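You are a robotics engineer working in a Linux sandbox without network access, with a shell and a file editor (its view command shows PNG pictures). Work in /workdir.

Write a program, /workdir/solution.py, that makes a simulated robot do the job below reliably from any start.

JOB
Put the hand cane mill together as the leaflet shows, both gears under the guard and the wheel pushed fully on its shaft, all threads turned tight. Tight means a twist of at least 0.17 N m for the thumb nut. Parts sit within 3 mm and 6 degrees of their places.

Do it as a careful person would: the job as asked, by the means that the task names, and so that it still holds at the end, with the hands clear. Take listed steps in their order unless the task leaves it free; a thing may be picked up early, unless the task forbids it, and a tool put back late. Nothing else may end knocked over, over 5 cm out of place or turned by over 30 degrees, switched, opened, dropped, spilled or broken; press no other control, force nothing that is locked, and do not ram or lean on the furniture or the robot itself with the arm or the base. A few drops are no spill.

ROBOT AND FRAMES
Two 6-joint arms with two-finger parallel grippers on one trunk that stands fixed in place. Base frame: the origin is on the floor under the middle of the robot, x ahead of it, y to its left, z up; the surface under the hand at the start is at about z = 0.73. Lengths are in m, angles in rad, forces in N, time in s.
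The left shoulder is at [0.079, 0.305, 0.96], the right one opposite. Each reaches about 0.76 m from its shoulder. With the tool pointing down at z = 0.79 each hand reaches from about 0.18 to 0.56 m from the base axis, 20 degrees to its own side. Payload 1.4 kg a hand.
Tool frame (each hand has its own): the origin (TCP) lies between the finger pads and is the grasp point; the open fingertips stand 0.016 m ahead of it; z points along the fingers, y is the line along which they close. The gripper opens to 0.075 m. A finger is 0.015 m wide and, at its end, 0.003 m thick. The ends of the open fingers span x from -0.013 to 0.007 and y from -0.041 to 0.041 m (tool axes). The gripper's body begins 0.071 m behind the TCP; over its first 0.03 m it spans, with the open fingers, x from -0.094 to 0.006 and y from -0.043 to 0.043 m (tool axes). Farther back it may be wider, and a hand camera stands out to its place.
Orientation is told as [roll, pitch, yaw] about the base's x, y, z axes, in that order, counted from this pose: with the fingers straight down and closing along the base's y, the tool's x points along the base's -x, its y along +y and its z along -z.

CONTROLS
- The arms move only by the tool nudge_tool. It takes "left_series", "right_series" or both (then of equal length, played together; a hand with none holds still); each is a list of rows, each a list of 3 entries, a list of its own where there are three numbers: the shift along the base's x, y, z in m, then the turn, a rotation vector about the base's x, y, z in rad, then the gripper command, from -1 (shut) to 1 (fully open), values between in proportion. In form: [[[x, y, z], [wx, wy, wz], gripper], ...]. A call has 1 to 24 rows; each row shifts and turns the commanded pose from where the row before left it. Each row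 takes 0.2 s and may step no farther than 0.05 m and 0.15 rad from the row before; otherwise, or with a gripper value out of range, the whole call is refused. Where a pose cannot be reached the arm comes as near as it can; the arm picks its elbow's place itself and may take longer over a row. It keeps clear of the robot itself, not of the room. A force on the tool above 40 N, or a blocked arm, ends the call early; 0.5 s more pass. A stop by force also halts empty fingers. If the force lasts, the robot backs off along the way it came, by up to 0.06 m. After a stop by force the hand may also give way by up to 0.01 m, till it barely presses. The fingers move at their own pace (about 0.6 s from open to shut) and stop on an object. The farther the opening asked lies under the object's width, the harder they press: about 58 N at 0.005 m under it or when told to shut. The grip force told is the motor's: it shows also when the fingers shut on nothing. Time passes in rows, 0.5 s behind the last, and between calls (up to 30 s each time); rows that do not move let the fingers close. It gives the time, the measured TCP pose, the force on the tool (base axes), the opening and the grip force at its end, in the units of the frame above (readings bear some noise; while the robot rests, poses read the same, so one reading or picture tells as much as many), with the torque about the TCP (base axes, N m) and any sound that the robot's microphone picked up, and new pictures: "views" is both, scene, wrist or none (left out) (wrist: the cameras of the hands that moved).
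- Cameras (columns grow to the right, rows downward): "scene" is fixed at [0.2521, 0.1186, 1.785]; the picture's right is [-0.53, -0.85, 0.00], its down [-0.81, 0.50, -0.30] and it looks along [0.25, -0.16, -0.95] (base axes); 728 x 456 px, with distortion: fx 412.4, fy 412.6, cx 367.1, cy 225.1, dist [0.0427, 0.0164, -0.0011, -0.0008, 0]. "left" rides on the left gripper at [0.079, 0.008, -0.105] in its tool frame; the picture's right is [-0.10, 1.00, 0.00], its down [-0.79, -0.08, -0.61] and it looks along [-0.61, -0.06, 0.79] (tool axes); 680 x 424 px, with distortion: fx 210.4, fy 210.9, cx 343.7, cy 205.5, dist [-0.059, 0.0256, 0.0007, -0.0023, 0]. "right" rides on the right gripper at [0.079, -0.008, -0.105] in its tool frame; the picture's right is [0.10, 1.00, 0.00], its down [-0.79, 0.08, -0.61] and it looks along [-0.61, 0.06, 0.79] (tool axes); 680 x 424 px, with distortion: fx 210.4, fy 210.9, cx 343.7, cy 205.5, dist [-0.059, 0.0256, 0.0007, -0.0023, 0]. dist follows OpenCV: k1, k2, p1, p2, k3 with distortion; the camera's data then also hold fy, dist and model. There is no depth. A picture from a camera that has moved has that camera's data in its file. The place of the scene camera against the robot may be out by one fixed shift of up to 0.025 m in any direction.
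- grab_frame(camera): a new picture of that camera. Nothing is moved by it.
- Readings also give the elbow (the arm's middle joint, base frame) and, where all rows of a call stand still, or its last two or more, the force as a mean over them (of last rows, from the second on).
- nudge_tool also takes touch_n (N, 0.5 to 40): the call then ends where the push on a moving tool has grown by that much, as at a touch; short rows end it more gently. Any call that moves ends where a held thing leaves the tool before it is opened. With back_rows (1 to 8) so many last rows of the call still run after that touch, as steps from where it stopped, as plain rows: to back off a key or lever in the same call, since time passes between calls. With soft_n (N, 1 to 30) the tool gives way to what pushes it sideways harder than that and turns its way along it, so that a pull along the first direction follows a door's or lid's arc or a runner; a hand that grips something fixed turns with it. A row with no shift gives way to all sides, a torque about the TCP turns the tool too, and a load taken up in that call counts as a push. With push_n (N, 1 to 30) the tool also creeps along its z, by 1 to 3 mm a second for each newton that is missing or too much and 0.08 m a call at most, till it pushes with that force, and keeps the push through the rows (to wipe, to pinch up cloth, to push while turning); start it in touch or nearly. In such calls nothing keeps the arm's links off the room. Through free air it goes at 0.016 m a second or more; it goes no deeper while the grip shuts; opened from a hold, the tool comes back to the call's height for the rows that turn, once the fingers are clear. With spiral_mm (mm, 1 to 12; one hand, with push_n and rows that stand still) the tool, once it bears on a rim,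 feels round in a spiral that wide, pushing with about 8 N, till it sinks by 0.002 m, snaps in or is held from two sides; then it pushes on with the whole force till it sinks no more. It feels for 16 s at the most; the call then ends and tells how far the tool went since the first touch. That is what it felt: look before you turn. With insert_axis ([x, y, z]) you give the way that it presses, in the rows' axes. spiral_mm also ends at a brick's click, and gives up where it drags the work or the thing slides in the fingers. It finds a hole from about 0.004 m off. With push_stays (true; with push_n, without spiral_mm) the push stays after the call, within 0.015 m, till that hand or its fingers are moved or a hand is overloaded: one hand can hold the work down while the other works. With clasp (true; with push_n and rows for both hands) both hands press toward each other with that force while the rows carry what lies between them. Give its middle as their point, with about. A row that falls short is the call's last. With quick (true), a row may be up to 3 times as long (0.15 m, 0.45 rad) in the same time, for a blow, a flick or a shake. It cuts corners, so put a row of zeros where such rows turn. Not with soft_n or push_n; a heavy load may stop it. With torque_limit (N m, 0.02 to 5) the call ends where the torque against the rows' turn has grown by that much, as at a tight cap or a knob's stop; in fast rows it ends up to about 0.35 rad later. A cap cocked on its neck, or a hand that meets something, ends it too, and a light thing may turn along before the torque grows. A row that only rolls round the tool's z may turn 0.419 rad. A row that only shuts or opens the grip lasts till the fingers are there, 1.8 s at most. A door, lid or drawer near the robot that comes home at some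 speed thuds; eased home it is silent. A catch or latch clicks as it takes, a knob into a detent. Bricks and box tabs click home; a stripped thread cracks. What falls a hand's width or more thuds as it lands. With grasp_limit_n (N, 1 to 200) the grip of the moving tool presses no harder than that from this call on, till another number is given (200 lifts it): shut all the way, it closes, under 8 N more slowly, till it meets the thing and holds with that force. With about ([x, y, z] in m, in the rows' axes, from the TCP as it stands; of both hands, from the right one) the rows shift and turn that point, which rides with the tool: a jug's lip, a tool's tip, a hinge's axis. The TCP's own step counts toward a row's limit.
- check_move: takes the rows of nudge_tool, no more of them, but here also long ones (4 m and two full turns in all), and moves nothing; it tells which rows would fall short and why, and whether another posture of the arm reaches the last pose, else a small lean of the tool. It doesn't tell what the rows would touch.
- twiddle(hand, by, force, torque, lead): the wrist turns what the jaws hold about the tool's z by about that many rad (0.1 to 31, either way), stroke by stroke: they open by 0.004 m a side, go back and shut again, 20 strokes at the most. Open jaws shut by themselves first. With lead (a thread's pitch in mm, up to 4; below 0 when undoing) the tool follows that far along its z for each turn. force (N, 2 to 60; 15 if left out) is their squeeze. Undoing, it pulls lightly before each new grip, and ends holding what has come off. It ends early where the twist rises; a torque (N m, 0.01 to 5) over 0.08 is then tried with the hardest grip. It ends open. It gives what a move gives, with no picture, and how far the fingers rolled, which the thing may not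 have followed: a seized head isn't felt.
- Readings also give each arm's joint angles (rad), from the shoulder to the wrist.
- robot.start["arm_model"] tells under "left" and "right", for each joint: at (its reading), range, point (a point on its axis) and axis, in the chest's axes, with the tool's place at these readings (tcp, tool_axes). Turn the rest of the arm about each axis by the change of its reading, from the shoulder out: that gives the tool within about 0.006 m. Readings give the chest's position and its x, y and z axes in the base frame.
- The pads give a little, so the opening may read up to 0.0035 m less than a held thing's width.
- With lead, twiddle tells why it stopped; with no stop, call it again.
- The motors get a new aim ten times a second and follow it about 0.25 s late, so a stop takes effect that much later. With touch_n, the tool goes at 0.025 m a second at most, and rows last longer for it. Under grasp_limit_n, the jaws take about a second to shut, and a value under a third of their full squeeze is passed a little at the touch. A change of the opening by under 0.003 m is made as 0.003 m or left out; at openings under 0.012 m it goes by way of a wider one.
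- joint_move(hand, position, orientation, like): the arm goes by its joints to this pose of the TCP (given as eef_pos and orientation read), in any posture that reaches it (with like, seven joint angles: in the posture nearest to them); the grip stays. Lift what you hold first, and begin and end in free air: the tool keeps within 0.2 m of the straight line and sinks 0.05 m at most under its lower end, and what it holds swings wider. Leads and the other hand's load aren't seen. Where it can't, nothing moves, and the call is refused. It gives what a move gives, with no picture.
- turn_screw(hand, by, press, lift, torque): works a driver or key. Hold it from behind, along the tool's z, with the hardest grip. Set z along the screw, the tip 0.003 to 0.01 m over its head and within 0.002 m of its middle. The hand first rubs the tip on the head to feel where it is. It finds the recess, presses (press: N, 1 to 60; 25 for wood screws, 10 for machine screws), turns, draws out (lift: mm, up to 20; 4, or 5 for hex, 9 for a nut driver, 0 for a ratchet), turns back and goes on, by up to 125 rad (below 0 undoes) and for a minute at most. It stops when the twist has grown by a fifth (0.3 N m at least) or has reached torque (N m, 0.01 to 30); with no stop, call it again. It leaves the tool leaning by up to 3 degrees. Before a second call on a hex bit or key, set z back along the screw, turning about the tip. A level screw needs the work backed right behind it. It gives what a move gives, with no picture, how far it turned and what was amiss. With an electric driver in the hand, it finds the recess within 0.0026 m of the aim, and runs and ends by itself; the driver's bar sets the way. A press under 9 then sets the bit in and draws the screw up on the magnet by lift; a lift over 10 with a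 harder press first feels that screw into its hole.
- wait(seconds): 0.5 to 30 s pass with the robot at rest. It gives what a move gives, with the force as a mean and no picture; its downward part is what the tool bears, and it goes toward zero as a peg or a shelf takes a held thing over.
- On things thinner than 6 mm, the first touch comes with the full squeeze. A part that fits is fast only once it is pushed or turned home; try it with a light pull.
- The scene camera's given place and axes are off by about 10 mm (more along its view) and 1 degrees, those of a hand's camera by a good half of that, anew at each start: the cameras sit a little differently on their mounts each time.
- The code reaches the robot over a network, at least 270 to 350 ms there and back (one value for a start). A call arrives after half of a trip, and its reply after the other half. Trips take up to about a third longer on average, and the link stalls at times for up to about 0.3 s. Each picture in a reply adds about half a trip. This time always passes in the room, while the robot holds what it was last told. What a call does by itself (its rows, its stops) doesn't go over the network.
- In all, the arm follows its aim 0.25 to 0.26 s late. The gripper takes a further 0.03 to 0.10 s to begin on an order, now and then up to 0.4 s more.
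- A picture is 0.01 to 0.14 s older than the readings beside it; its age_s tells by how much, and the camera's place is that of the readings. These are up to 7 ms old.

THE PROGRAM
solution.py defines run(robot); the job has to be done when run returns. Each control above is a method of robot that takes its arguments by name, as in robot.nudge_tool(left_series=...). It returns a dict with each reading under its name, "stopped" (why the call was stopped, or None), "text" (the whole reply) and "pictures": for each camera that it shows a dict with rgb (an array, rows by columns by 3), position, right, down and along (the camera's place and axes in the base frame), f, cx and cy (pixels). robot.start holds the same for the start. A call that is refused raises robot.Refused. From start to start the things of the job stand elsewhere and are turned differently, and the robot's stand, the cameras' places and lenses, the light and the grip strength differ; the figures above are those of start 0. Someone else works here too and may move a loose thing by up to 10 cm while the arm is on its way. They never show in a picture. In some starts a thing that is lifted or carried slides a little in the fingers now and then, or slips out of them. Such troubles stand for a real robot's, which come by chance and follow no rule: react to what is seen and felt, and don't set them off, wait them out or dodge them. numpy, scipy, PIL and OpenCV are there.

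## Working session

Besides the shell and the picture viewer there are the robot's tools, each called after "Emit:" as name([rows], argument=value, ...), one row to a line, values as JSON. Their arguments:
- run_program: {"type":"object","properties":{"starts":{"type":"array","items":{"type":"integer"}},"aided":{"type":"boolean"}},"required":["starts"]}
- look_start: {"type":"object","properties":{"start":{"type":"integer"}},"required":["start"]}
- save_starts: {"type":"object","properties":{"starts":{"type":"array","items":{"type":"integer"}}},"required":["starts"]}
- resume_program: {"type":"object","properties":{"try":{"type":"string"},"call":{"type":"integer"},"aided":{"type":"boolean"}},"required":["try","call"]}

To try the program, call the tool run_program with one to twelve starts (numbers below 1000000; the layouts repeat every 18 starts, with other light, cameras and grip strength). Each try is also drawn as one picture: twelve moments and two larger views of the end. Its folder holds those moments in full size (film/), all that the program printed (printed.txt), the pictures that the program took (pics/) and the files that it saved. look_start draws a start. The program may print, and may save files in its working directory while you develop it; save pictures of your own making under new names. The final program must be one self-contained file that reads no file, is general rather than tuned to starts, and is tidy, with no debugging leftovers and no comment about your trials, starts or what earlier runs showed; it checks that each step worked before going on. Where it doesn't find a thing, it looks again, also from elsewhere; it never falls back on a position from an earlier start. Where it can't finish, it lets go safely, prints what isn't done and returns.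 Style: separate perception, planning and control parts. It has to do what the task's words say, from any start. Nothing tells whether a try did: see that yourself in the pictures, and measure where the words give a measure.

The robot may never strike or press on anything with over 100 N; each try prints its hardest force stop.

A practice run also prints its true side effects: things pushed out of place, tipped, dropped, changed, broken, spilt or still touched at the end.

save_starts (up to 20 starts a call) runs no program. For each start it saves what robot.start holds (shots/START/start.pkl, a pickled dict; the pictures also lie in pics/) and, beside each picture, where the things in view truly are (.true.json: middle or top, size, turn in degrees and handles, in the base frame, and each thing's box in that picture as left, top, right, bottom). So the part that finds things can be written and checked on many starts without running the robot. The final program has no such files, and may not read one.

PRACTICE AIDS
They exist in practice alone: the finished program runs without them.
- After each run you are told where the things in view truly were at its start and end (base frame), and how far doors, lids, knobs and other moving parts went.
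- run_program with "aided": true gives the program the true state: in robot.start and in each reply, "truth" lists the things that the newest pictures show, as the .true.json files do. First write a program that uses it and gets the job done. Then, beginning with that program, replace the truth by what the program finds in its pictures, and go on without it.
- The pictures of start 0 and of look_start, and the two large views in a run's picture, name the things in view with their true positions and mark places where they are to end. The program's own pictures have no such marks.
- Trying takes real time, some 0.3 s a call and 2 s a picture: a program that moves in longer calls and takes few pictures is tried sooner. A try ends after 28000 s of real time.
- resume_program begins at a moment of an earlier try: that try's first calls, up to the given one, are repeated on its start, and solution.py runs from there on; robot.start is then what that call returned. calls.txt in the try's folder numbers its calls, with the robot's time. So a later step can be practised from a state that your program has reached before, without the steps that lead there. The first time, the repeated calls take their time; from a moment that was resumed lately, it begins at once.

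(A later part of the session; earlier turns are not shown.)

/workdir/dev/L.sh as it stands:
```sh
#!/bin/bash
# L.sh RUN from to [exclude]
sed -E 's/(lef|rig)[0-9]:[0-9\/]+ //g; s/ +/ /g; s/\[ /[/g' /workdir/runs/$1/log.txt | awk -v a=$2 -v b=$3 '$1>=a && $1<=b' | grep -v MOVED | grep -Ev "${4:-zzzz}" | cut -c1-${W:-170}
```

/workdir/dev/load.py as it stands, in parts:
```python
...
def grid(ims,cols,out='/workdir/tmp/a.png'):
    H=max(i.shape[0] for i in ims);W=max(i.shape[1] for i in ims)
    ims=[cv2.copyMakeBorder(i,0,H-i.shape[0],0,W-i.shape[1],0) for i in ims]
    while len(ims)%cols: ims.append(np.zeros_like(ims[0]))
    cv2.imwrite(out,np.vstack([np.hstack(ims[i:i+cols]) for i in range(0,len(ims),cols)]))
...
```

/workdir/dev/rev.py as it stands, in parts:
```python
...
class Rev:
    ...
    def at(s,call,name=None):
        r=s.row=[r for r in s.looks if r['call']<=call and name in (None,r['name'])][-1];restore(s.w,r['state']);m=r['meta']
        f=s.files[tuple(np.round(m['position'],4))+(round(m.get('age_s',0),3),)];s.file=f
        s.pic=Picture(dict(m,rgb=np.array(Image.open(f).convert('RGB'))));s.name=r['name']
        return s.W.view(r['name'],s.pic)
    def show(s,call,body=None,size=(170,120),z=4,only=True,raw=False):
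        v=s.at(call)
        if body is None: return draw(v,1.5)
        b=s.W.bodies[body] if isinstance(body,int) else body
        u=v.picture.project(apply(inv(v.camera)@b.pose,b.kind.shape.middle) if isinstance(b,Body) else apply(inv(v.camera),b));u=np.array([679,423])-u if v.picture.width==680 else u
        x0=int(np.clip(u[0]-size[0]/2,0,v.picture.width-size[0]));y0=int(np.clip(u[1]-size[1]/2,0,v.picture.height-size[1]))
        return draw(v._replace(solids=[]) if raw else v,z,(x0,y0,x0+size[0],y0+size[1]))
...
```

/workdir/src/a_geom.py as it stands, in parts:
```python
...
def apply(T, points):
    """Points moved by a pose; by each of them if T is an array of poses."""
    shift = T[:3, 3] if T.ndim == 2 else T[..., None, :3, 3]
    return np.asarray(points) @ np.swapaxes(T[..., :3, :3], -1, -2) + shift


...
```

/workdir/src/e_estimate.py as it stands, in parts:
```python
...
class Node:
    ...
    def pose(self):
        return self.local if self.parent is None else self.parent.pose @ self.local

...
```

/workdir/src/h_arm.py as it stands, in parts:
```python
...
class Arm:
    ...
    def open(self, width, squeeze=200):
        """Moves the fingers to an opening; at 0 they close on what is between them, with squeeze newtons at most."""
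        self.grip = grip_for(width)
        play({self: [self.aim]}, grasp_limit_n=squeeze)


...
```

```bash
cd /workdir && cat src/j_job.py
```

```text
# ======================================================================================
# The job
# ======================================================================================
Deviation = namedtuple('Deviation', 'rest shift short aside turn')


def deviation(frame, body, seat):
    """How a part differs from the nearest like pose of its seat, in the frame's axes."""
    kind, T = body.kind, inv(frame.pose) @ body.pose
    rests, spin = seat.pose @ kind.twins, Z if kind is WHEEL else kind.spin
    rest = rests[np.argmax(np.einsum('kij,ij->k', rests[:, :3, :3], T[:3, :3]))]
    if spin is not None:
        rest = pose(rest[:3, 3], aligning(T[:3, :3] @ spin, rest[:3, :3] @ spin) @ T[:3, :3])
    shift = apply(T, kind.shape.middle) - apply(rest, kind.shape.middle)
    out = unit(np.array(seat.lead[-1], float)) if seat.depth else Z
    turn = norm(rotvec(rest[:3, :3].T @ T[:3, :3]))
    return Deviation(rest, shift, shift @ out, norm(shift - shift @ out * out), turn)


def is_home(kind, off):
    """Whether a part is home. A seat guides a part that is fully in, but for the pan, which has play all round."""
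    if kind is PAN:
        centred = off.aside < 2.1 * MM or norm(off.shift[:2] * (0.3, 1)) < 1.3 * MM
        return off.short < 1.6 * MM and off.turn < 3 * DEG and centred
    return -5 * MM < off.short < 1.9 * MM and off.aside < 3.8 * MM and off.turn < 5 * DEG


class Job(Worker):
    """Goes through the leaflet, step by step."""

    def __init__(self, robot):
        super().__init__(robot)
        self.vain_searches, self.last_trouble = Counter(), ''

    def choose(self, seat):
        """The spare part that best suits a seat: the right way up, and on the seat's side."""
        world = self.world
        side = np.sign((world.frame.pose[:3, :3] @ seat.pose[:3, 3])[1])
        spare = [body for body in world.parts if body.kind is seat.kind and not body.seat]
        return max(spare, key=lambda body: body.pose[2, 2] * seat.pose[2, 2] + side * body.pose[1, 3] - 9 * body.lost)

    def goals(self, seat, twins):
        """The ways into a seat. The wheel's hole has to line up with the flats of its shaft."""
        rests = self.world.shaft.local @ ON_SHAFT if seat.kind is WHEEL else seat.pose @ twins
        return seat_goals(seat, self.world.frame.pose, rests)

    def spots(self, body, count=10):
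        return Ground(free_space(self.world, skip=[body]), self.world.trays).spots(body.kind.shape.radius, count)

    def find_strays(self):
        """Looks for whatever has gone from its place, so that the hands keep clear of it."""
        self.get_free()
        if self.world.frame.lost:
            self.locate_frame()
        for body in self.world.parts:
            if body.lost and self.vain_searches[body] < 2 and not any(arm.load for arm in self.arms):
                self.vain_searches[body] += 1
                self.locate(body)
                del self.vain_searches[body]

    def recover(self, trouble):
        """Notes what has slipped out of the hands."""
        if str(trouble) != self.last_trouble:
            print(f'Trying again: {trouble}.')
        self.last_trouble = str(trouble)
        for arm in self.arms:
            if arm.emptied:
                arm.load.lost = True
                self.world.release(arm.load)
                self.look(arm.side)

    def place_frame(self):
        """Stands the frame where the hands reach all round it."""
        world, frame = self.world, self.world.frame
        for attempt in range(14):
            try:
                self.find_strays()
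                space = free_space(world, skip=[frame])
                floor = Ground(space, world.trays)
                site = work_site(floor, self.arms, frame.pose)
                step = step_between(frame.pose, site)
                if max(norm(step[:2]) / 0.011, abs(step[5]) / (4 * DEG)) < max(attempt / 3.5, 1):
                    return
                legs = carrying_legs(self.arms, space, frame_path(floor, frame.pose, site))
                if legs is None:
                    raise Trouble('the hands cannot carry the frame')
                self.carry_frame(legs)
            except Trouble as trouble:
                self.recover(trouble)
        raise Trouble('the frame could not be stood in front of the robot')

    def fetch(self, body, seat, tried):
        """Picks a part up with the first grasp of its best route to the seat, and gives the goals of that leg."""
        if seat.kind is WHEEL:
            self.read_shaft()
        frame, poses, space = self.world.frame, Grasps.of(body.kind).poses, free_space(self.world, skip=[body])
        shunned = sum(1.5 * np.exp(-(norm((poses - grasp)[:, :3].reshape(-1, 12)) / 0.6) ** 2) for grasp in tried)
        leads, shift = np.array(seat.lead) * MM, deviation(frame, body, seat).shift
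        leads = leads[norm(leads) > norm(shift) + 5 * MM] - shift
        lift = lifting_way(space, body.kind.shape, body.pose, leads @ frame.pose[:3, :3].T)
        goals = self.goals(seat, SAME[None])
        routers = (Router(self.arms, space, body.kind, lift, goals, self.spots(body, n), shunned) for n in (10, 36))
        leg = next(filter(None, map(Router.first_leg, routers)), None) or slanted_leg(self.arms, space, body.kind, lift)
        if leg is None:
            body.lost = True
            raise Trouble(f'there is no way to bring the {body.kind.name} to its seat')
        tried.append(leg.grasp)
        self.pick(body, leg, lift)
        return [leg.goal] if leg.goal else []

    def deliver(self, arm, seat=None, planned=()):
        """Takes the held part to the planned goal or, if the grasp has changed too much, to the next best."""
        body, kind, width = arm.load, arm.load.kind, arm.tool.opening + PAD_GIVE
        space, grasp = free_space(self.world, arm.tool), inv(body.local)

        def choices():
            if planned and not body.lost:
                yield kind, planned
                yield kind, self.goals(seat, kind.twins)
            if not body.lost:
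                yield kind, table_goals(kind, self.spots(body))
            yield None, hanging_goals(kind, body.local, width, self.spots(body))

        for obstacle, goals in choices():
            goal = reachable_goal(arm, space, obstacle, goals, grasp, width)
            if goal:
                return self.set_down(arm, goal.way) if goal.rest is None else self.insert(arm, seat, goal)
        raise Trouble(f'there is no place to put the {kind.name} down')

    def examine(self, body, seat):
        """How a part that has been put in sits. What looks wrong from the hand is looked at from elsewhere too."""
        shifts = {body: [scatter(1.5, 2), scatter((1, 1, 7), 2, body.local[:3, :3]), scatter(6, 8)]}
        arm = min(self.arms, key=lambda arm: norm((arm.tool.pose - body.pose)[:3, 3]))
        fits, used, offs = self.look(arm.side, shifts), [unit(middle_of(body) - apply(arm.tool.pose, EYE))], []
        while True:
            found = fits.get(body, NO_FIT)
            if credible(found) and found.count > 30:
                offs.append(deviation(self.world.frame, body, seat))
                if is_home(body.kind, offs[-1]) or len(offs) > 1 or offs[-1].aside > 12 * MM or body.kind is NUT:
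                    return offs[-1]
            if len(used) > 3:
                break
            try:
                fits, ray = self.inspect(middle_of(body), 0.08, used, shifts)
            except Trouble:
                break
            used.append(ray)
        if not offs:
            body.lost = True
            raise Trouble(f'the {body.kind.name} is not in its seat')
        return offs[-1]

    def finish(self, body, seat):
        """Brings a part that has been put in fully home, if a push or a twist can. Tells whether it is home."""
        for attempt in range(5):
            off = self.examine(body, seat)
            place = apply(body.local, body.kind.shape.middle)
            if body.kind is NUT:
                return off.aside < 4 * MM and off.short < 12 * MM and off.turn < 20 * DEG and self.tighten(body, seat)
            if is_home(body.kind, off):
                return True
            if body.kind is PAN and off.turn < 15 * DEG and abs(off.shift[0]) < 8 * MM and attempt < 4:
                side = np.sign(off.shift[1])
                distance = abs(off.shift[1]) + (attempt > 0 and off.short > 1.6 * MM) * MM
                self.push(body, distance, place + (0, side * 49 * MM, 3 * MM), -side * Y, X, (0.04, 0.02))
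            elif body.kind in (HALF, DOUBLE) and off.aside < 4 * MM and off.turn < 8 * DEG and attempt < 2:
                self.push(body, off.short + MM, place + body.kind.shape.high[2] * Z - 3 * MM * Z, -Z, Y, (0.017,))
            else:
                break
        return False

    def install(self, seat):
        """Works at one step of the leaflet till its part is home."""
        world, body, planned, tried = self.world, self.choose(seat), [], []
        for _ in range(32):
            try:
                self.find_strays()
                arm = next((arm for arm in self.arms if arm.load), None)
                if arm:
                    goals, planned = planned, []
                    self.deliver(arm, seat, goals)
                    continue
                if body.lost:
                    body = self.choose(seat)
                if body.lost:
                    break
                if body.parent is world.frame and self.finish(body, seat):
                    world.constrain(world.frame, body, deviation(world.frame, body, seat).rest, scatter(1.0, 1.0))
                    body.seat = seat
                    return
                planned = self.fetch(body, seat, tried)
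            except Trouble as trouble:
                self.recover(trouble)
        raise Trouble(f'the {body.kind.name} could not be put in')

    def review(self):
        """Looks once more at the parts that nothing holds, and puts right what has shifted."""
        for body in self.world.parts:
            if body.kind in (CHUTE, GUARD, WHEEL):
                seat, body.seat = body.seat, None
                self.install(seat)

    def assemble(self):
        self.survey()
        self.place_frame()
        for seat in LEAFLET:
            self.install(seat)
        self.review()

    def stand_down(self):
        """Puts down what the hands hold, and takes them clear."""
        for _ in range(6):
            try:
                self.get_free()
                for arm in self.arms:
                    if arm.load:
                        self.deliver(arm)
                return self.use(None)
            except (Trouble, Halt) as trouble:
                self.recover(trouble)
        for arm in self.arms:
            if arm.load and arm.tool.pose[2, 3] < TABLE + 0.06:
                arm.open(FULL_OPENING)

    def undone(self):
        return [seat.kind.name for seat in LEAFLET if not any(body.seat is seat for body in self.world.parts)]


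def run(robot):
    job = Job(robot)
    try:
        job.assemble()
    except (Trouble, Halt) as trouble:
        print(f'Giving up: {trouble}.')
    finally:
        job.stand_down()
    print(f'Not put in: {", ".join(job.undone())}.' if job.undone() else 'The mill is put together.')
```

```bash
cd /workdir && dev/L.sh 033_start44 15 260 '^[0-9]+ +>|look ' | head -150
```

```text
15 _turn_frame_right
15 TRUTH F[0.591, -0.054]-23.0
15 CHECKPOINT survey call 15 t 44 cpu 11
15 place_frame
15 get_free
15 locate half_bearing3
15 search half_bearing3 [515.7 169.7 750. ] 0.33
15 -> fit 0.40/72[485.2 93.2 731.5] fit 0.36/83[479.6 96.4 752.1] fit 0.39/43[481. 93.8 730.4]
15 inspect [515.7 169.7 750. ] 0.1011
17 search half_bearing3 [515.7 169.7 750. ] 0.12
17 -> fit 0.61/111[488.5 96.2 742.9] fit 0.51/97[488.4 96.3 743. ] fit 0.36/105[480.3 95.9 744.4]
17 adopt half_bearing3 fit 0.61/111
17 inspect [488.5 96.2 742.9] 0.07543 
19 search half_bearing3 [488.5 96.2 742.9] 0.025
19 -> fit 0.06/93[482.7 116. 748.6] fit 0.03/81[475.8 109.6 743. ] fit 0.06/107[505. 90.7 753.3]
19 search feed_chute10 [488.5 96.2 742.9] 0.025
19 -> fit 0.34/137[494.8 119. 745.3] fit 0.24/164[492.5 69.1 751.5] fit 0.21/193[472.7 106.3 763.1]
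19 search double_bearing12 [488.5 96.2 742.9] 0.025
19 -> fit 0.05/84[489.7 109. 744.3] fit 0.07/156[498.2 74.8 753.4] fit 0.04/115[507.5 87.2 737.2]
21 search half_bearing3 [515.7 169.7 750. ] 0.16
21 -> fit 0.38/23[436.2 27.6 734.2] fit 0.27/29[437.7 29.7 740. ] fit 0.24/22[430.5 28.4 731.2]
21 inspect [436.2 27.6 734.2] 0.1011
23 search half_bearing3 [436.2 27.6 734.2] 0.12
23 -> fit 0.64/102[429.3 15.6 740.8] fit 0.57/103[428.7 16.5 742.3] fit 0.55/94[429.1 15.8 741.3]
23 adopt half_bearing3 fit 0.64/102
23 inspect [429.3 15.6 740.8] 0.07543 
25 search half_bearing3 [429.5 16.3 741.9] 0.025
25 -> fit 0.67/104[429.2 16.1 742.8] fit 0.64/107[429.2 16.1 742.8] fit 0.56/95[429.2 15.9 742.6]
25 search feed_chute10 [429.5 16.3 741.9] 0.025
25 -> fit 0.25/163[453.9 31.9 733.8] fit 0.23/166[440.9 -4.7 750.3] fit 0.23/140[422.1 -2.9 764.1]
25 search double_bearing12 [429.5 16.3 741.9] 0.025
25 -> fit 0.48/122[430. 18. 731.5] fit 0.46/116[431.2 18.2 731.4] fit 0.27/146[435.3 16.5 738.2]
25 adopt half_bearing3 fit 0.67/104
25 locate feed_chute10
25 search feed_chute10 [595.4 188.1 750. ] 0.33
25 -> fit 0.49/90[467.1 500.3 750. ] fit 0.53/64[490.2 495.6 749.5] fit 0.53/61[498.2 504.5 748.5]
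25 inspect [467.1 500.3 750. ] 0.1445
27 search feed_chute10 [467.1 500.3 750. ] 0.12
27 -> fit 0.36/130[396.7 492.4 745.3] fit 0.30/121[386. 505.3 735.3] fit 0.30/84[381.5 584.5 755. ]
27 inspect [595.4 188.1 750. ] 0.1445
29 search feed_chute10 [595.4 188.1 750. ] 0.12
29 -> fit 0.68/117[643.4 157.9 746.1] fit 0.60/124[652. 157.4 748.1] fit 0.58/139[636.2 153.9 757.1]
29 adopt feed_chute10 fit 0.68/117
29 inspect [643.4 157.9 746.1] 0.0917 
31 search feed_chute10 [641.7 154.9 748. ] 0.025
31 -> fit 0.66/136[642.6 152.8 745.8] fit 0.60/156[642.8 152.2 745.1] fit 0.56/165[639.3 155.2 751. ]
31 search double_bearing12 [641.7 154.9 748. ] 0.025
31 -> fit 0.14/105[641.2 175.9 745.6] fit 0.11/80[646.1 164.7 741.5] fit 0.12/111[633.1 172.5 748.1]
31 adopt feed_chute10 fit 0.66/136
31 locate double_bearing12
31 search double_bearing12 [485.2 -313.5 750. ] 0.33
31 -> fit 0.17/51[208.7 -494.2 753.2] fit 0.17/49[224.4 -513.2 748.8] fit 0.17/58[186.9 -393.2 745.4]
31 inspect [485.2 -313.5 750. ] 0.1117
34 search double_bearing12 [485.2 -313.5 750. ] 0.12
34 -> fit 0.59/96[485.4 -313.2 759.3] fit 0.60/86[487.9 -313.1 756.8] fit 0.58/88[486.2 -313.2 758.8]
34 adopt double_bearing12 fit 0.59/96
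34 inspect [485.4 -313.2 759.3] 0.07939 
36 search double_bearing12 [485.2 -313.2 759.3] 0.025
36 -> fit 0.70/101[485.2 -313.2 759.2] fit 0.69/102[485.1 -313.3 759. ] fit 0.68/101[485.1 -313.2 759.2]
36 adopt double_bearing12 fit 0.70/101
36 carry_frame 
37 close_on frame0 left w18 g[-56.6 24.3 116.9] z[59 0 -81] to [376.9 72.8 730. ]
48 close_on frame0 right w16 g[53.1 -29.5 115. ] z[0 87 -50] to [376.9 72.8 730. ]
58 _lift_along 
64 _lower 
67 withdraw right
70 withdraw left
73 get_free
73 locate half_bearing3
73 search half_bearing3 [429.2 16.4 750. ] 0.33
73 -> fit 0.27/31[720.9 173.3 766.1] fit 0.22/38[719.6 175.6 763.6] fit 0.21/35[730.6 155.4 761.2]
73 inspect [429.2 16.4 750. ] 0.1011
79 search half_bearing3 [429.2 16.4 750. ] 0.12
79 -> fit 0.13/59[358.9 -51.6 738.6] fit 0.12/56[343.1 11.9 757.9] fit 0.12/74[420.7 40.5 781.9]
82 search half_bearing3 [429.2 16.4 750. ] 0.16
82 -> fit 0.23/22[420.1 41.4 853.8] fit 0.20/23[328.1 104.8 782.7] fit 0.20/24[325.6 13.2 754.9]
82 inspect [420.1 41.4 853.8] 0.1011
84 search half_bearing3 [420.1 41.4 853.8] 0.12
84 -> fit 0.15/52[419.5 41.2 784.8] fit 0.15/52[333.5 108.6 853.4] fit 0.07/23[432.5 19.1 741.8]
84 inspect [328.1 104.8 782.7] 0.1011
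86 search half_bearing3 [328.1 104.8 782.7] 0.12
86 -> fit 0.66/79[259.8 121.5 744.6] fit 0.65/77[259.8 121.6 745.3] fit 0.57/70[259.8 121.6 744.2]
86 adopt half_bearing3 fit 0.66/79
86 inspect [259.8 121.5 744.6] 0.07543 
89 search half_bearing3 [259.9 122. 742.8] 0.025
89 -> fit 0.65/79[259.3 121.6 742. ] fit 0.62/79[259.4 121.6 742. ] fit 0.61/79[259.4 121.7 742.2]
89 adopt half_bearing3 fit 0.65/79
89 carry_frame 
90 close_on frame0 left w16 g[-53.1 26.7 117.5] z[0 -41 -91] to [345. -45. 730.]
102 close_on frame0 right w16 g[53.1 -26.7 117.5] z[0 41 -91] to [345. -45. 730.]
113 _lift_along 
119 _lower 
122 withdraw right
125 withdraw left
128 get_free
128 carry_frame 
130 close_on frame0 left w16 g[-53.1 26.7 117.5] z[0 -41 -91] to [345. 90. 730.]
140 close_on frame0 right w16 g[53.1 -27.3 117.2] z[0 50 -87] to [345. 90. 730.]
150 _lift_along 
155 TROUBLE _lift_along the left arm has not got where it was sent
155 _lower 
158 withdraw right
162 withdraw left
165 TROUBLE carry_frame the left arm has not got where it was sent
165 recover 
165 get_free
173 carry_frame 
175 close_on frame0 left w16 g[-53.1 26.2 117.7] z[0 -31 -95] to [345. -45. 730.]
188 close_on frame0 right w16 g[53.1 -27.3 117.2] z[0 50 -87] to [345. -45. 730.]
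198 _lift_along 
204 _lower 
207 withdraw right
210 withdraw left
213 get_free
213 carry_frame 
215 close_on frame0 left w16 g[-53.1 26.2 117.7] z[0 -31 -95] to [345. 90. 730.]
228 close_on frame0 right w16 g[53.1 -27.3 117.2] z[0 50 -87] to [345. 90. 730.]
238 _lift_along 
244 _lower 
247 withdraw right
250 withdraw left
253 get_free
253 carry_frame 
255 close_on frame0 left w16 g[-53.1 26.2 117.7] z[0 -31 -95] to [345. -45. 730.]
```

```bash
cd /workdir && dev/L.sh 033_start49 762 778 | head -80; grep MOVED runs/033_start49/log.txt | grep nut | head -3
```

```text
762 > l 1 p [343. 90.2 892.3] lag [0.4 1.3 -0.6] [0.2 -0.1 0.1] F [-2.6 1.7 0.1] w 25.8 tz -0.01
763 > l 7 p [344.5 89. 930.4] lag [-1. 2. 2.] [0.3 -0.3 0.2] F [-0.2 -0.4 -1.5] w 25.8 tz 0.00
763 get_free
763 finish top_plate16 top plate
763 examine top_plate16 top plate
764 look left fra0:65/205 lon15:52/83 sho7:64/21 hal5:19/38 fee10:56/113 *top16:61/212
764 OFF [0.1 0.7 -0.5] 0.7
764 = True
764 TRUTH jui[-2 -1 26]t0 hal[-54 1 54]t0 dou[-54 1 89]t0 hal[-53 0 124]t180 hal[52 1 54]t0 dou[52 1 89]t0 hal[52 1 124]t180 sho[-5 1 66]t90 lon[6 0 112]t90 top[-1 1 148]
764 CHECKPOINT 10 call 764 t 1209 cpu 145
764 install thumb nut
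764 get_free
764 fetch thumb_nut14 thumb nut 
764 route inf
764 route RL 3.9
764 pick thumb_nut14 right w25 g[0. -0. 24.] z[0 0 -100] to [330. -60. 730.] 
765 > l 16 p [267.5 435.1 971.1] lag [-0.9 -0.2 -0.2] [-0.1 -0.2 0.6] F [1.5 0.6 0.6] w 25.8 tz 0.00
765 close_on thumb_nut14 right w25 g[0. -0. 24.] z[0 0 -100] to [330. -60. 730.]
766 > r 1 p [270.3 -433.2 970.6] lag [1.7 -1.6 0.5] [0.1 0.3 -0.3] F [-0.5 0.7 -0.5] w 45.9 tz -0.01
767 > r 14 p [474.1 -281.4 800.5] lag [2.4 -2.8 -0.2] [-0.3 0.3 0.1] F [-3.3 -0.7 0. ] w 45.9 tz -0.04
768 look right fra0:64/232 fee10:62/39 hal11:63/64 gea9:70/105 thu6:73/35 *thu14:2/43L
768 TROUBLE close_on the thumb nut is not where it was
768 TROUBLE pick the thumb nut is not where it was
768 TROUBLE fetch the thumb nut is not where it was
768 recover 
768 get_free
768 locate thumb_nut14
768 search thumb_nut14 [476.3 -284.5 750. ] 0.33
768 -> fit 0.71/42[565.1 -249.2 746. ] fit 0.57/37[561. -251.1 740.1] fit 0.58/32[562.6 -249.8 748.1]
768 inspect [565.1 -249.2 746. ] 0.08886
769 > r 1 p [476.1 -281.7 801.2] lag [2.2 -2.5 0.1] [-0.3 0.3 -0.1] F [-3. -0.6 -0.2] w 74.7 tz -0.04
770 > r 7 p [547.6 -253.7 833.6] lag [1.5 -1. -0.4] [0.1 0.5 0.2] F [-4.9 -0.1 -0.4] w 74.7 tz -0.03
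771 look right fra0:62/231 han17:68/208 jui8:58/36 sho7:79/22 dou12:60/75 hal11:60/44 hal13:57/64 lon15:57/57 top16:71/54
771 search thumb_nut14 [565.1 -249.2 746. ] 0.12
771 -> fit 0.71/59[561.5 -250.8 750.1] fit 0.64/44[566. -246.9 741.2] fit 0.64/41[565.6 -246.4 742. ]
771 adopt thumb_nut14 fit 0.71/59
771 inspect [561.5 -250.8 750.1] 0.07082 
772 > r 17 p [547.9 -242.7 821.5] lag [0.9 -3.2 -1.8] [0.1 0.1 -0.7] F [0.2 0.1 0.1] w 74.7 tz 0.04
773 look right han17:73/398 thu14:69/55
773 search thumb_nut14 [561.8 -251.7 749.1] 0.025
773 -> fit 0.70/49[564.6 -254.1 744.8] fit 0.69/50[564.7 -254. 744.6] fit 0.62/38[565. -254.1 744.4]
773 adopt thumb_nut14 fit 0.70/49
773 fetch thumb_nut14 thumb nut 
773 route inf
773 route inf
773 TROUBLE fetch there is no way to bring the thumb nut to its seat
773 recover 
773 get_free
773 locate thumb_nut14
773 search thumb_nut14 [564.6 -254.1 750. ] 0.33
773 -> fit 0.68/57[562.8 -252.5 747.1] fit 0.68/49[565.1 -254.3 744.1] fit 0.68/48[565.4 -254.6 743.6]
773 inspect [562.8 -252.5 747.1] 0.08886
774 > r 2 p [545.6 -243.3 832.9] lag [1.3 -3.2 1.5] [-0.1 0.1 -0.4] F [-0.8 -0.2 -1.4] w 74.7 tz 0.00
775 look right han17:72/388
775 search thumb_nut14 [562.8 -252.5 747.1] 0.12
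775 -> fit 0.73/47[565. -254.6 743.9] fit 0.70/44[565.6 -255. 743.5] fit 0.66/36[561. -251.4 741.7]
775 adopt thumb_nut14 fit 0.73/47
775 inspect [565. -254.6 743.9] 0.07082 
776 > r 13 p [555.5 -301.7 795.3] lag [1.1 -1.3 -0.5] [0.8 0.3 -0.4] F [0.2 -0.3 0.1] w 74.7 tz 0.03
777 look right han17:74/326 thu14:73/50
777 search thumb_nut14 [560.8 -250.4 747.4] 0.025
777 -> fit 0.73/53[560.5 -250.9 749.7] fit 0.68/60[560.5 -251.2 750.4] fit 0.67/39[560.6 -250.7 738.4]
777 adopt thumb_nut14 fit 0.73/53
777 fetch thumb_nut14 thumb nut 
777 route inf
777 route inf
777 route inf
777 route inf
777 TROUBLE fetch there is no way to bring the thumb nut to its seat
777 recover 
777 get_free
777 locate thumb_nut14
777 search thumb_nut14 [560.5 -250.9 750. ] 0.33
777 -> fit 0.72/60[560.3 -251.3 750.7] fit 0.70/60[560.4 -251.1 750.3] fit 0.66/38[560.3 -250.9 739.1]
777 inspect [560.3 -251.3 750.7] 0.08886
778 > r 5 p [550.7 -296.4 824.5] lag [1.2 -2.6 0.8] [0.1 0.3 -0.4] F [1.5 -1.2 -0.8] w 74.7 tz 0.01
767      MOVED thumb nut [ 475. -285.  749.] [ 554. -254.  753.] tilt 155
768       MOVED thumb nut [ 554. -254.  753.] [ 560. -251.  749.] tilt 180
```

```bash
cd /workdir && grep MOVED runs/033_start44/log.txt | grep "half bearing" | head -12; grep -n "def work_site" -A42 src/g_planner.py; grep -n "class Ground" -A48 src/g_planner.py
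```

```text
18     MOVED half bearing [488.  94. 742.] [428.  16. 742.] tilt 0
504:def work_site(floor, arms, frame):
505-    """A place near the robot's middle where the hands reach all seats of the frame, the farther thumb nut too."""
506-    sites = np.array([flat_pose(SITE_X, y, TABLE, SITE_YAW) for y in np.arange(-0.045, 0.2, 0.005)])
507-    studs = apply(sites, [seat.pose[:3, 3] for seat in LEAFLET if seat.kind is NUT])
508-    reach = np.min([norm((studs - arm.chain.mount[:3, 3])[..., :2]) for arm in arms], axis=0).max(1)
509-    room, y = np.minimum(floor.room(apply(sites, FRAME.shape.skin(10))).min(1), 0.012), sites[:, 1, 3]
510-    return sites[np.argmax(room - 0.3 * np.maximum(reach - 0.41, 0) - 0.04 * abs(y) - 0.01 * abs(y - frame[1, 3]))]
511-
512-
513-def frame_path(floor, start, goal):
514-    """Poses by which the frame can go over the bare table from start to goal, as short and as clear as can be."""
515-    outline = thinned(FRAME.shape.skin(8) * (1, 1, 0), 0.008)
516-    outline = outline[(abs(outline[:, :2]) > FRAME.shape.high[:2] - 4 * MM).any(1)]
517-    first = np.r_[start[:2, 3], heading(start)]
518-    last = np.r_[goal[:2, 3], first[2] + wrap(heading(goal) - first[2])]
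519-    shares = np.linspace(0, 1, 14)[1:, None]
520-    vias, spread = np.array([first + (last - first) * k / 4 for k in (1, 2, 3)]), np.array([0.07, 0.06, 0.6])
521-    for _ in range(12):
522-        tries = vias + RANDOM.standard_normal((200, 3, 3)) * spread * np.linspace(0, 1, 200)[:, None, None]
523-        corners = np.concatenate([np.tile(first, (200, 1, 1)), tries, np.tile(last, (200, 1, 1))], axis=1)
524-        ways = (corners[:, :-1, None] + np.diff(corners, axis=1)[:, :, None] * shares).reshape(200, -1, 3)
525-        poses = pose(np.dstack([ways[..., :2], np.full(ways.shape[:2], TABLE)]), turns(Z, ways[..., 2]))
526-        lengths = norm(np.diff(ways, axis=1, prepend=corners[:, :1]) * (1, 1, 0.1))
527-        crowding = np.maximum(0.022 - floor.room(apply(poses, outline)).min(-1), 0) / 0.02
528-        turning = abs(np.diff(ways[..., 2], prepend=first[2])) * ramp(abs(ways[..., 0] - 0.39), 0.03, 0.2)
529-        best = np.argmin((lengths * (1 + 12 * crowding ** 2 + 3 * lengths) + 0.15 * turning).sum(1))
530-        vias, spread = tries[best], 0.75 * spread
531-    return np.concatenate([start[None], poses[best]])
532-
533-
534-def carrying_legs(arms, space, path):
535-    """A grasp on a post for each arm, in the order of taking hold, that carry the frame far along the path."""
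536-    grasps = Grasps.of(FRAME)
537-    usable = np.flatnonzero((grasps.poses[:, 2, 2] < -0.3)
538-                            & (space_around(FRAME.shape).hand_gap(grasps.poses, grasps.widths + 0.014) > 4 * MM))
539-    poses, widths = grasps.poses[usable], grasps.widths[usable] + 0.02
540-    strains = []
541-    for arm in arms:
542-        q, raised = (arm.chain.solve(shifted(path[:, None] @ poses, height * Z)) for height in (0, 0.035))
543-        strain = np.maximum(arm.chain.strain(q), arm.chain.strain(raised))
544-        strain[1:][~(abs(np.diff(q, axis=0)).max(-1) < 0.5)] = np.inf
545-        strains.append(np.maximum.accumulate(strain))
546-    counts = np.minimum((strains[0] < 1.3).sum(0)[:, None], (strains[1] < 1.3).sum(0))
90:class Ground:
91-    """The bare table top between the trays' outer edges, as a map of distances from what stands on it."""
92-    CELL = 2 * MM
93-    CORNER = np.array([0.1, -0.9])
94-
95-    def __init__(self, space, trays):
96-        edges = np.vstack([apply(tray.pose, tray.kind.shape.vertices) for tray in trays])[:, 1]
97-        (x0, y0), (x1, y1) = self._cells(np.array([[NEAR_EDGE, edges.min() + 0.02], [space.back, edges.max() - 0.02]]))
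98-        bare = np.zeros((900, 450), np.uint8)
99-        bare[y0:y1, x0:x1] = 1
100-        for shape, T in space.solids:
101-            corners = apply(T, shape.vertices)
102-            if corners[:, 2].min() < TABLE + 0.04:
103-                cv2.fillConvexPoly(bare, cv2.convexHull(self._cells(corners)), 0)
104-        self.distances = self.CELL * (cv2.distanceTransform(bare, cv2.DIST_L2, 5)
105-                                      - cv2.distanceTransform(1 - bare, cv2.DIST_L2, 5))
106-
107-    def _cells(self, points):
108-        return np.clip(np.round((points[..., :2] - self.CORNER) / self.CELL), 0, [449, 899]).astype(np.int32)
109-
110-    def room(self, points):
111-        cells = self._cells(points)
112-        return self.distances[cells[..., 1], cells[..., 0]]
113-
114-    def spots(self, radius, count):
115-        """Well spread places with room for a thing of that radius and for the fingers."""
116-        grid = ground((NEAR_EDGE, 0.62), (-0.5, 0.51), 0.01)
117-        grid = grid[self.room(grid) > radius + 0.016]
118-        spots, apart = [], np.full(len(grid), 0.11)
119-        while len(spots) < count and apart.max(initial=0) > 0.02:
120-            spots.append(grid[np.argmax(apart - 0.15 * norm((grid - (0.34, 0, TABLE)) * (2, 0.6, 0)))])
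121-            apart = np.minimum(apart, norm(grid - spots[-1]))
122-        return spots
123-
124-
125-def line(T, shift, spacing=0.016):
126-    """Poses along a straight way that starts shift away from T and ends at T."""
127-    return shifted(T, np.linspace(1, 0, int(np.ceil(norm(shift) / spacing)) + 1)[:, None] * shift)
128-
129-
130-def polyline(T, shifts):
131-    """Poses along a way that leads through the shifts from T and ends at T."""
132-    corners = np.vstack([shifts, np.zeros(3)])
133-    return np.concatenate([line(shifted(T, b), a - b)[:-1] for a, b in zip(corners, corners[1:])] + [T[None]])
134-
135-
136-def posture_line(q0, q1, spacing=0.035):
137-    return q0 + np.linspace(0, 1, int(abs(q1 - q0).max() / spacing) + 2)[:, None] * (q1 - q0)
138-
```

```bash
cd /workdir && cat dev/rev.py; ls runs/033_start49 | head -30; ls runs/033_start49/pics | tail -70 | head -20
```

```text
"""Review helpers: rebuild the worker's state at a logged look."""
exec(open('/workdir/dev/load.py').read())
_w=open('/workdir/dev/wrap.py').read()
exec(_w[_w.index('def state(w)'):_w.index('def checkpoint')])
from PIL import Image
class Fake:
    def __init__(s,start): s.start=start
class Rev:
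    def __init__(s,run):
        s.dir=sorted(glob.glob(f'/workdir/runs/{run}*'))[0];s.L=pickle.load(open(s.dir+'/log.pkl','rb'));s.w=Job(Fake(s.L['start']));s.W=s.w.world
        s.looks=[r for r in s.L['rows'] if r['kind']=='look'];s.moves=[r for r in s.L['rows'] if r['kind']!='look']
        s.files={}
        if run[:3]<'020':
            for r in s.looks: r['state']['old']=1
        for f in glob.glob(s.dir+'/pics/*.json'):
            if 'true' not in f: s.files[tuple(np.round(json.load(open(f))['position'],4))+(round(json.load(open(f)).get('age_s',0),3),)]=f[:-4]+'png'
    def at(s,call,name=None):
        r=s.row=[r for r in s.looks if r['call']<=call and name in (None,r['name'])][-1];restore(s.w,r['state']);m=r['meta']
        f=s.files[tuple(np.round(m['position'],4))+(round(m.get('age_s',0),3),)];s.file=f
        s.pic=Picture(dict(m,rgb=np.array(Image.open(f).convert('RGB'))));s.name=r['name']
        return s.W.view(r['name'],s.pic)
    def show(s,call,body=None,size=(170,120),z=4,only=True,raw=False):
        v=s.at(call)
        if body is None: return draw(v,1.5)
        b=s.W.bodies[body] if isinstance(body,int) else body
        u=v.picture.project(apply(inv(v.camera)@b.pose,b.kind.shape.middle) if isinstance(b,Body) else apply(inv(v.camera),b));u=np.array([679,423])-u if v.picture.width==680 else u
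        x0=int(np.clip(u[0]-size[0]/2,0,v.picture.width-size[0]));y0=int(np.clip(u[1]-size[1]/2,0,v.picture.height-size[1]))
        return draw(v._replace(solids=[]) if raw else v,z,(x0,y0,x0+size[0],y0+size[1]))
    def rel(s,call):
        """Parts near the frame: estimate and truth of the middle in the frame's axes."""
        s.at(call);T=s.row['truth'];F=s.W.frame;f=[t for t in T if t['name']=='cane mill frame'][0];TF=flat_pose(*f['centre'][:2],TABLE,f['yaw']*DEG)
        for i,b in enumerate(s.W.bodies[3:],3):
            e=apply(inv(F.pose)@b.pose,b.kind.shape.middle)
            c=[t for t in T if KINDS.get(t['name']) is b.kind]
            if c and norm(e[:2])<.15:
                t=min(c,key=lambda t:norm(t['centre']-apply(b.pose,b.kind.shape.middle)));L=inv(F.pose)@b.pose
                print(s.row['call'],b.kind.name,i,'est',e*1e3,'z',L[:3,2],'yaw %.1f'%(heading(L)/DEG),'| true',apply(inv(TF),t['centre'])*1e3,'yaw',t['yaw']-f['yaw'],'tilt',t['tilt'])
calls.txt
ck_0.pkl
ck_1.pkl
ck_10.pkl
ck_2.pkl
ck_3.pkl
ck_4.pkl
ck_5.pkl
ck_6.pkl
ck_7.pkl
ck_8.pkl
ck_9.pkl
ck_end.pkl
ck_fail.pkl
ck_survey.pkl
film
film.png
log.pkl
log.txt
pics
printed.txt
solution.py
890_right.json
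890_right.png
892_right.json
892_right.png
894_right.json
894_right.png
896_right.json
896_right.png
898_right.json
898_right.png
900_right.json
900_right.png
902_right.json
902_right.png
904_right.json
904_right.png
906_right.json
906_right.png
908_right.json
908_right.png
```

```bash
cd /workdir && cat > tmp/v1.py <<'E'
exec(open('/workdir/dev/rev.py').read())
R=Rev('033_start49')
n=R.W.bodies[14]
ims=[R.show(771,14,size=(200,140),z=3,raw=True),R.show(773,14,size=(200,140),z=3,raw=True),R.show(777,14,size=(200,140),z=3,raw=True),R.show(777,14,size=(200,140),z=3)]
R2=Rev('033_start44')
ims+=[R2.show(25,3,size=(200,140),z=3),R2.show(89,3,size=(200,140),z=3)]
grid(ims,2)
for c in (25,36,48,70,73,89,128,165,213,253):
    R2.at(c);b=R2.W.bodies[3];print(c,apply(b.pose,b.kind.shape.middle)*1e3,b.lost,b.parent.kind.name if b.parent else None,[t['centre'] for t in R2.row['truth'] if t['name']=='half bearing' and abs(t['centre'][1])<.2], R2.W.frame.pose[:2,3]*1e3)
E
python tmp/v1.py
```

```text
25 [429.49  16.28 741.93] False None [[0.428, 0.016, 0.742]] [592.13 -54.69]
36 [428.49  16.42 742.26] False None [[0.428, 0.016, 0.742]] [592.47 -54.14]
48 [428.72  16.4  742.09] False None [[0.428, 0.016, 0.742]] [592.62 -54.52]
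70 [429.15  16.39 741.68] True None [[0.258, 0.121, 0.742]] [375.97  75.47]
73 [429.17  16.39 741.7 ] True None [[0.258, 0.121, 0.742]] [375.93  75.4 ]
89 [259.92 122.   742.8 ] False frame [[0.258, 0.121, 0.742]] [375.64  75.4 ]
128 [231.57   7.8  743.69] False frame [[0.258, 0.121, 0.742]] [344.54 -43.62]
165 [277.78  69.95 743.86] False frame [[0.258, 0.121, 0.742]] [389.92  16.81]
213 [231.13   4.85 743.72] False frame [[0.258, 0.121, 0.742]] [344.19 -46.22]
253 [241.63 151.16 743.86] False frame [[0.233, 0.144, 0.742]] [354.12  98.88]
```

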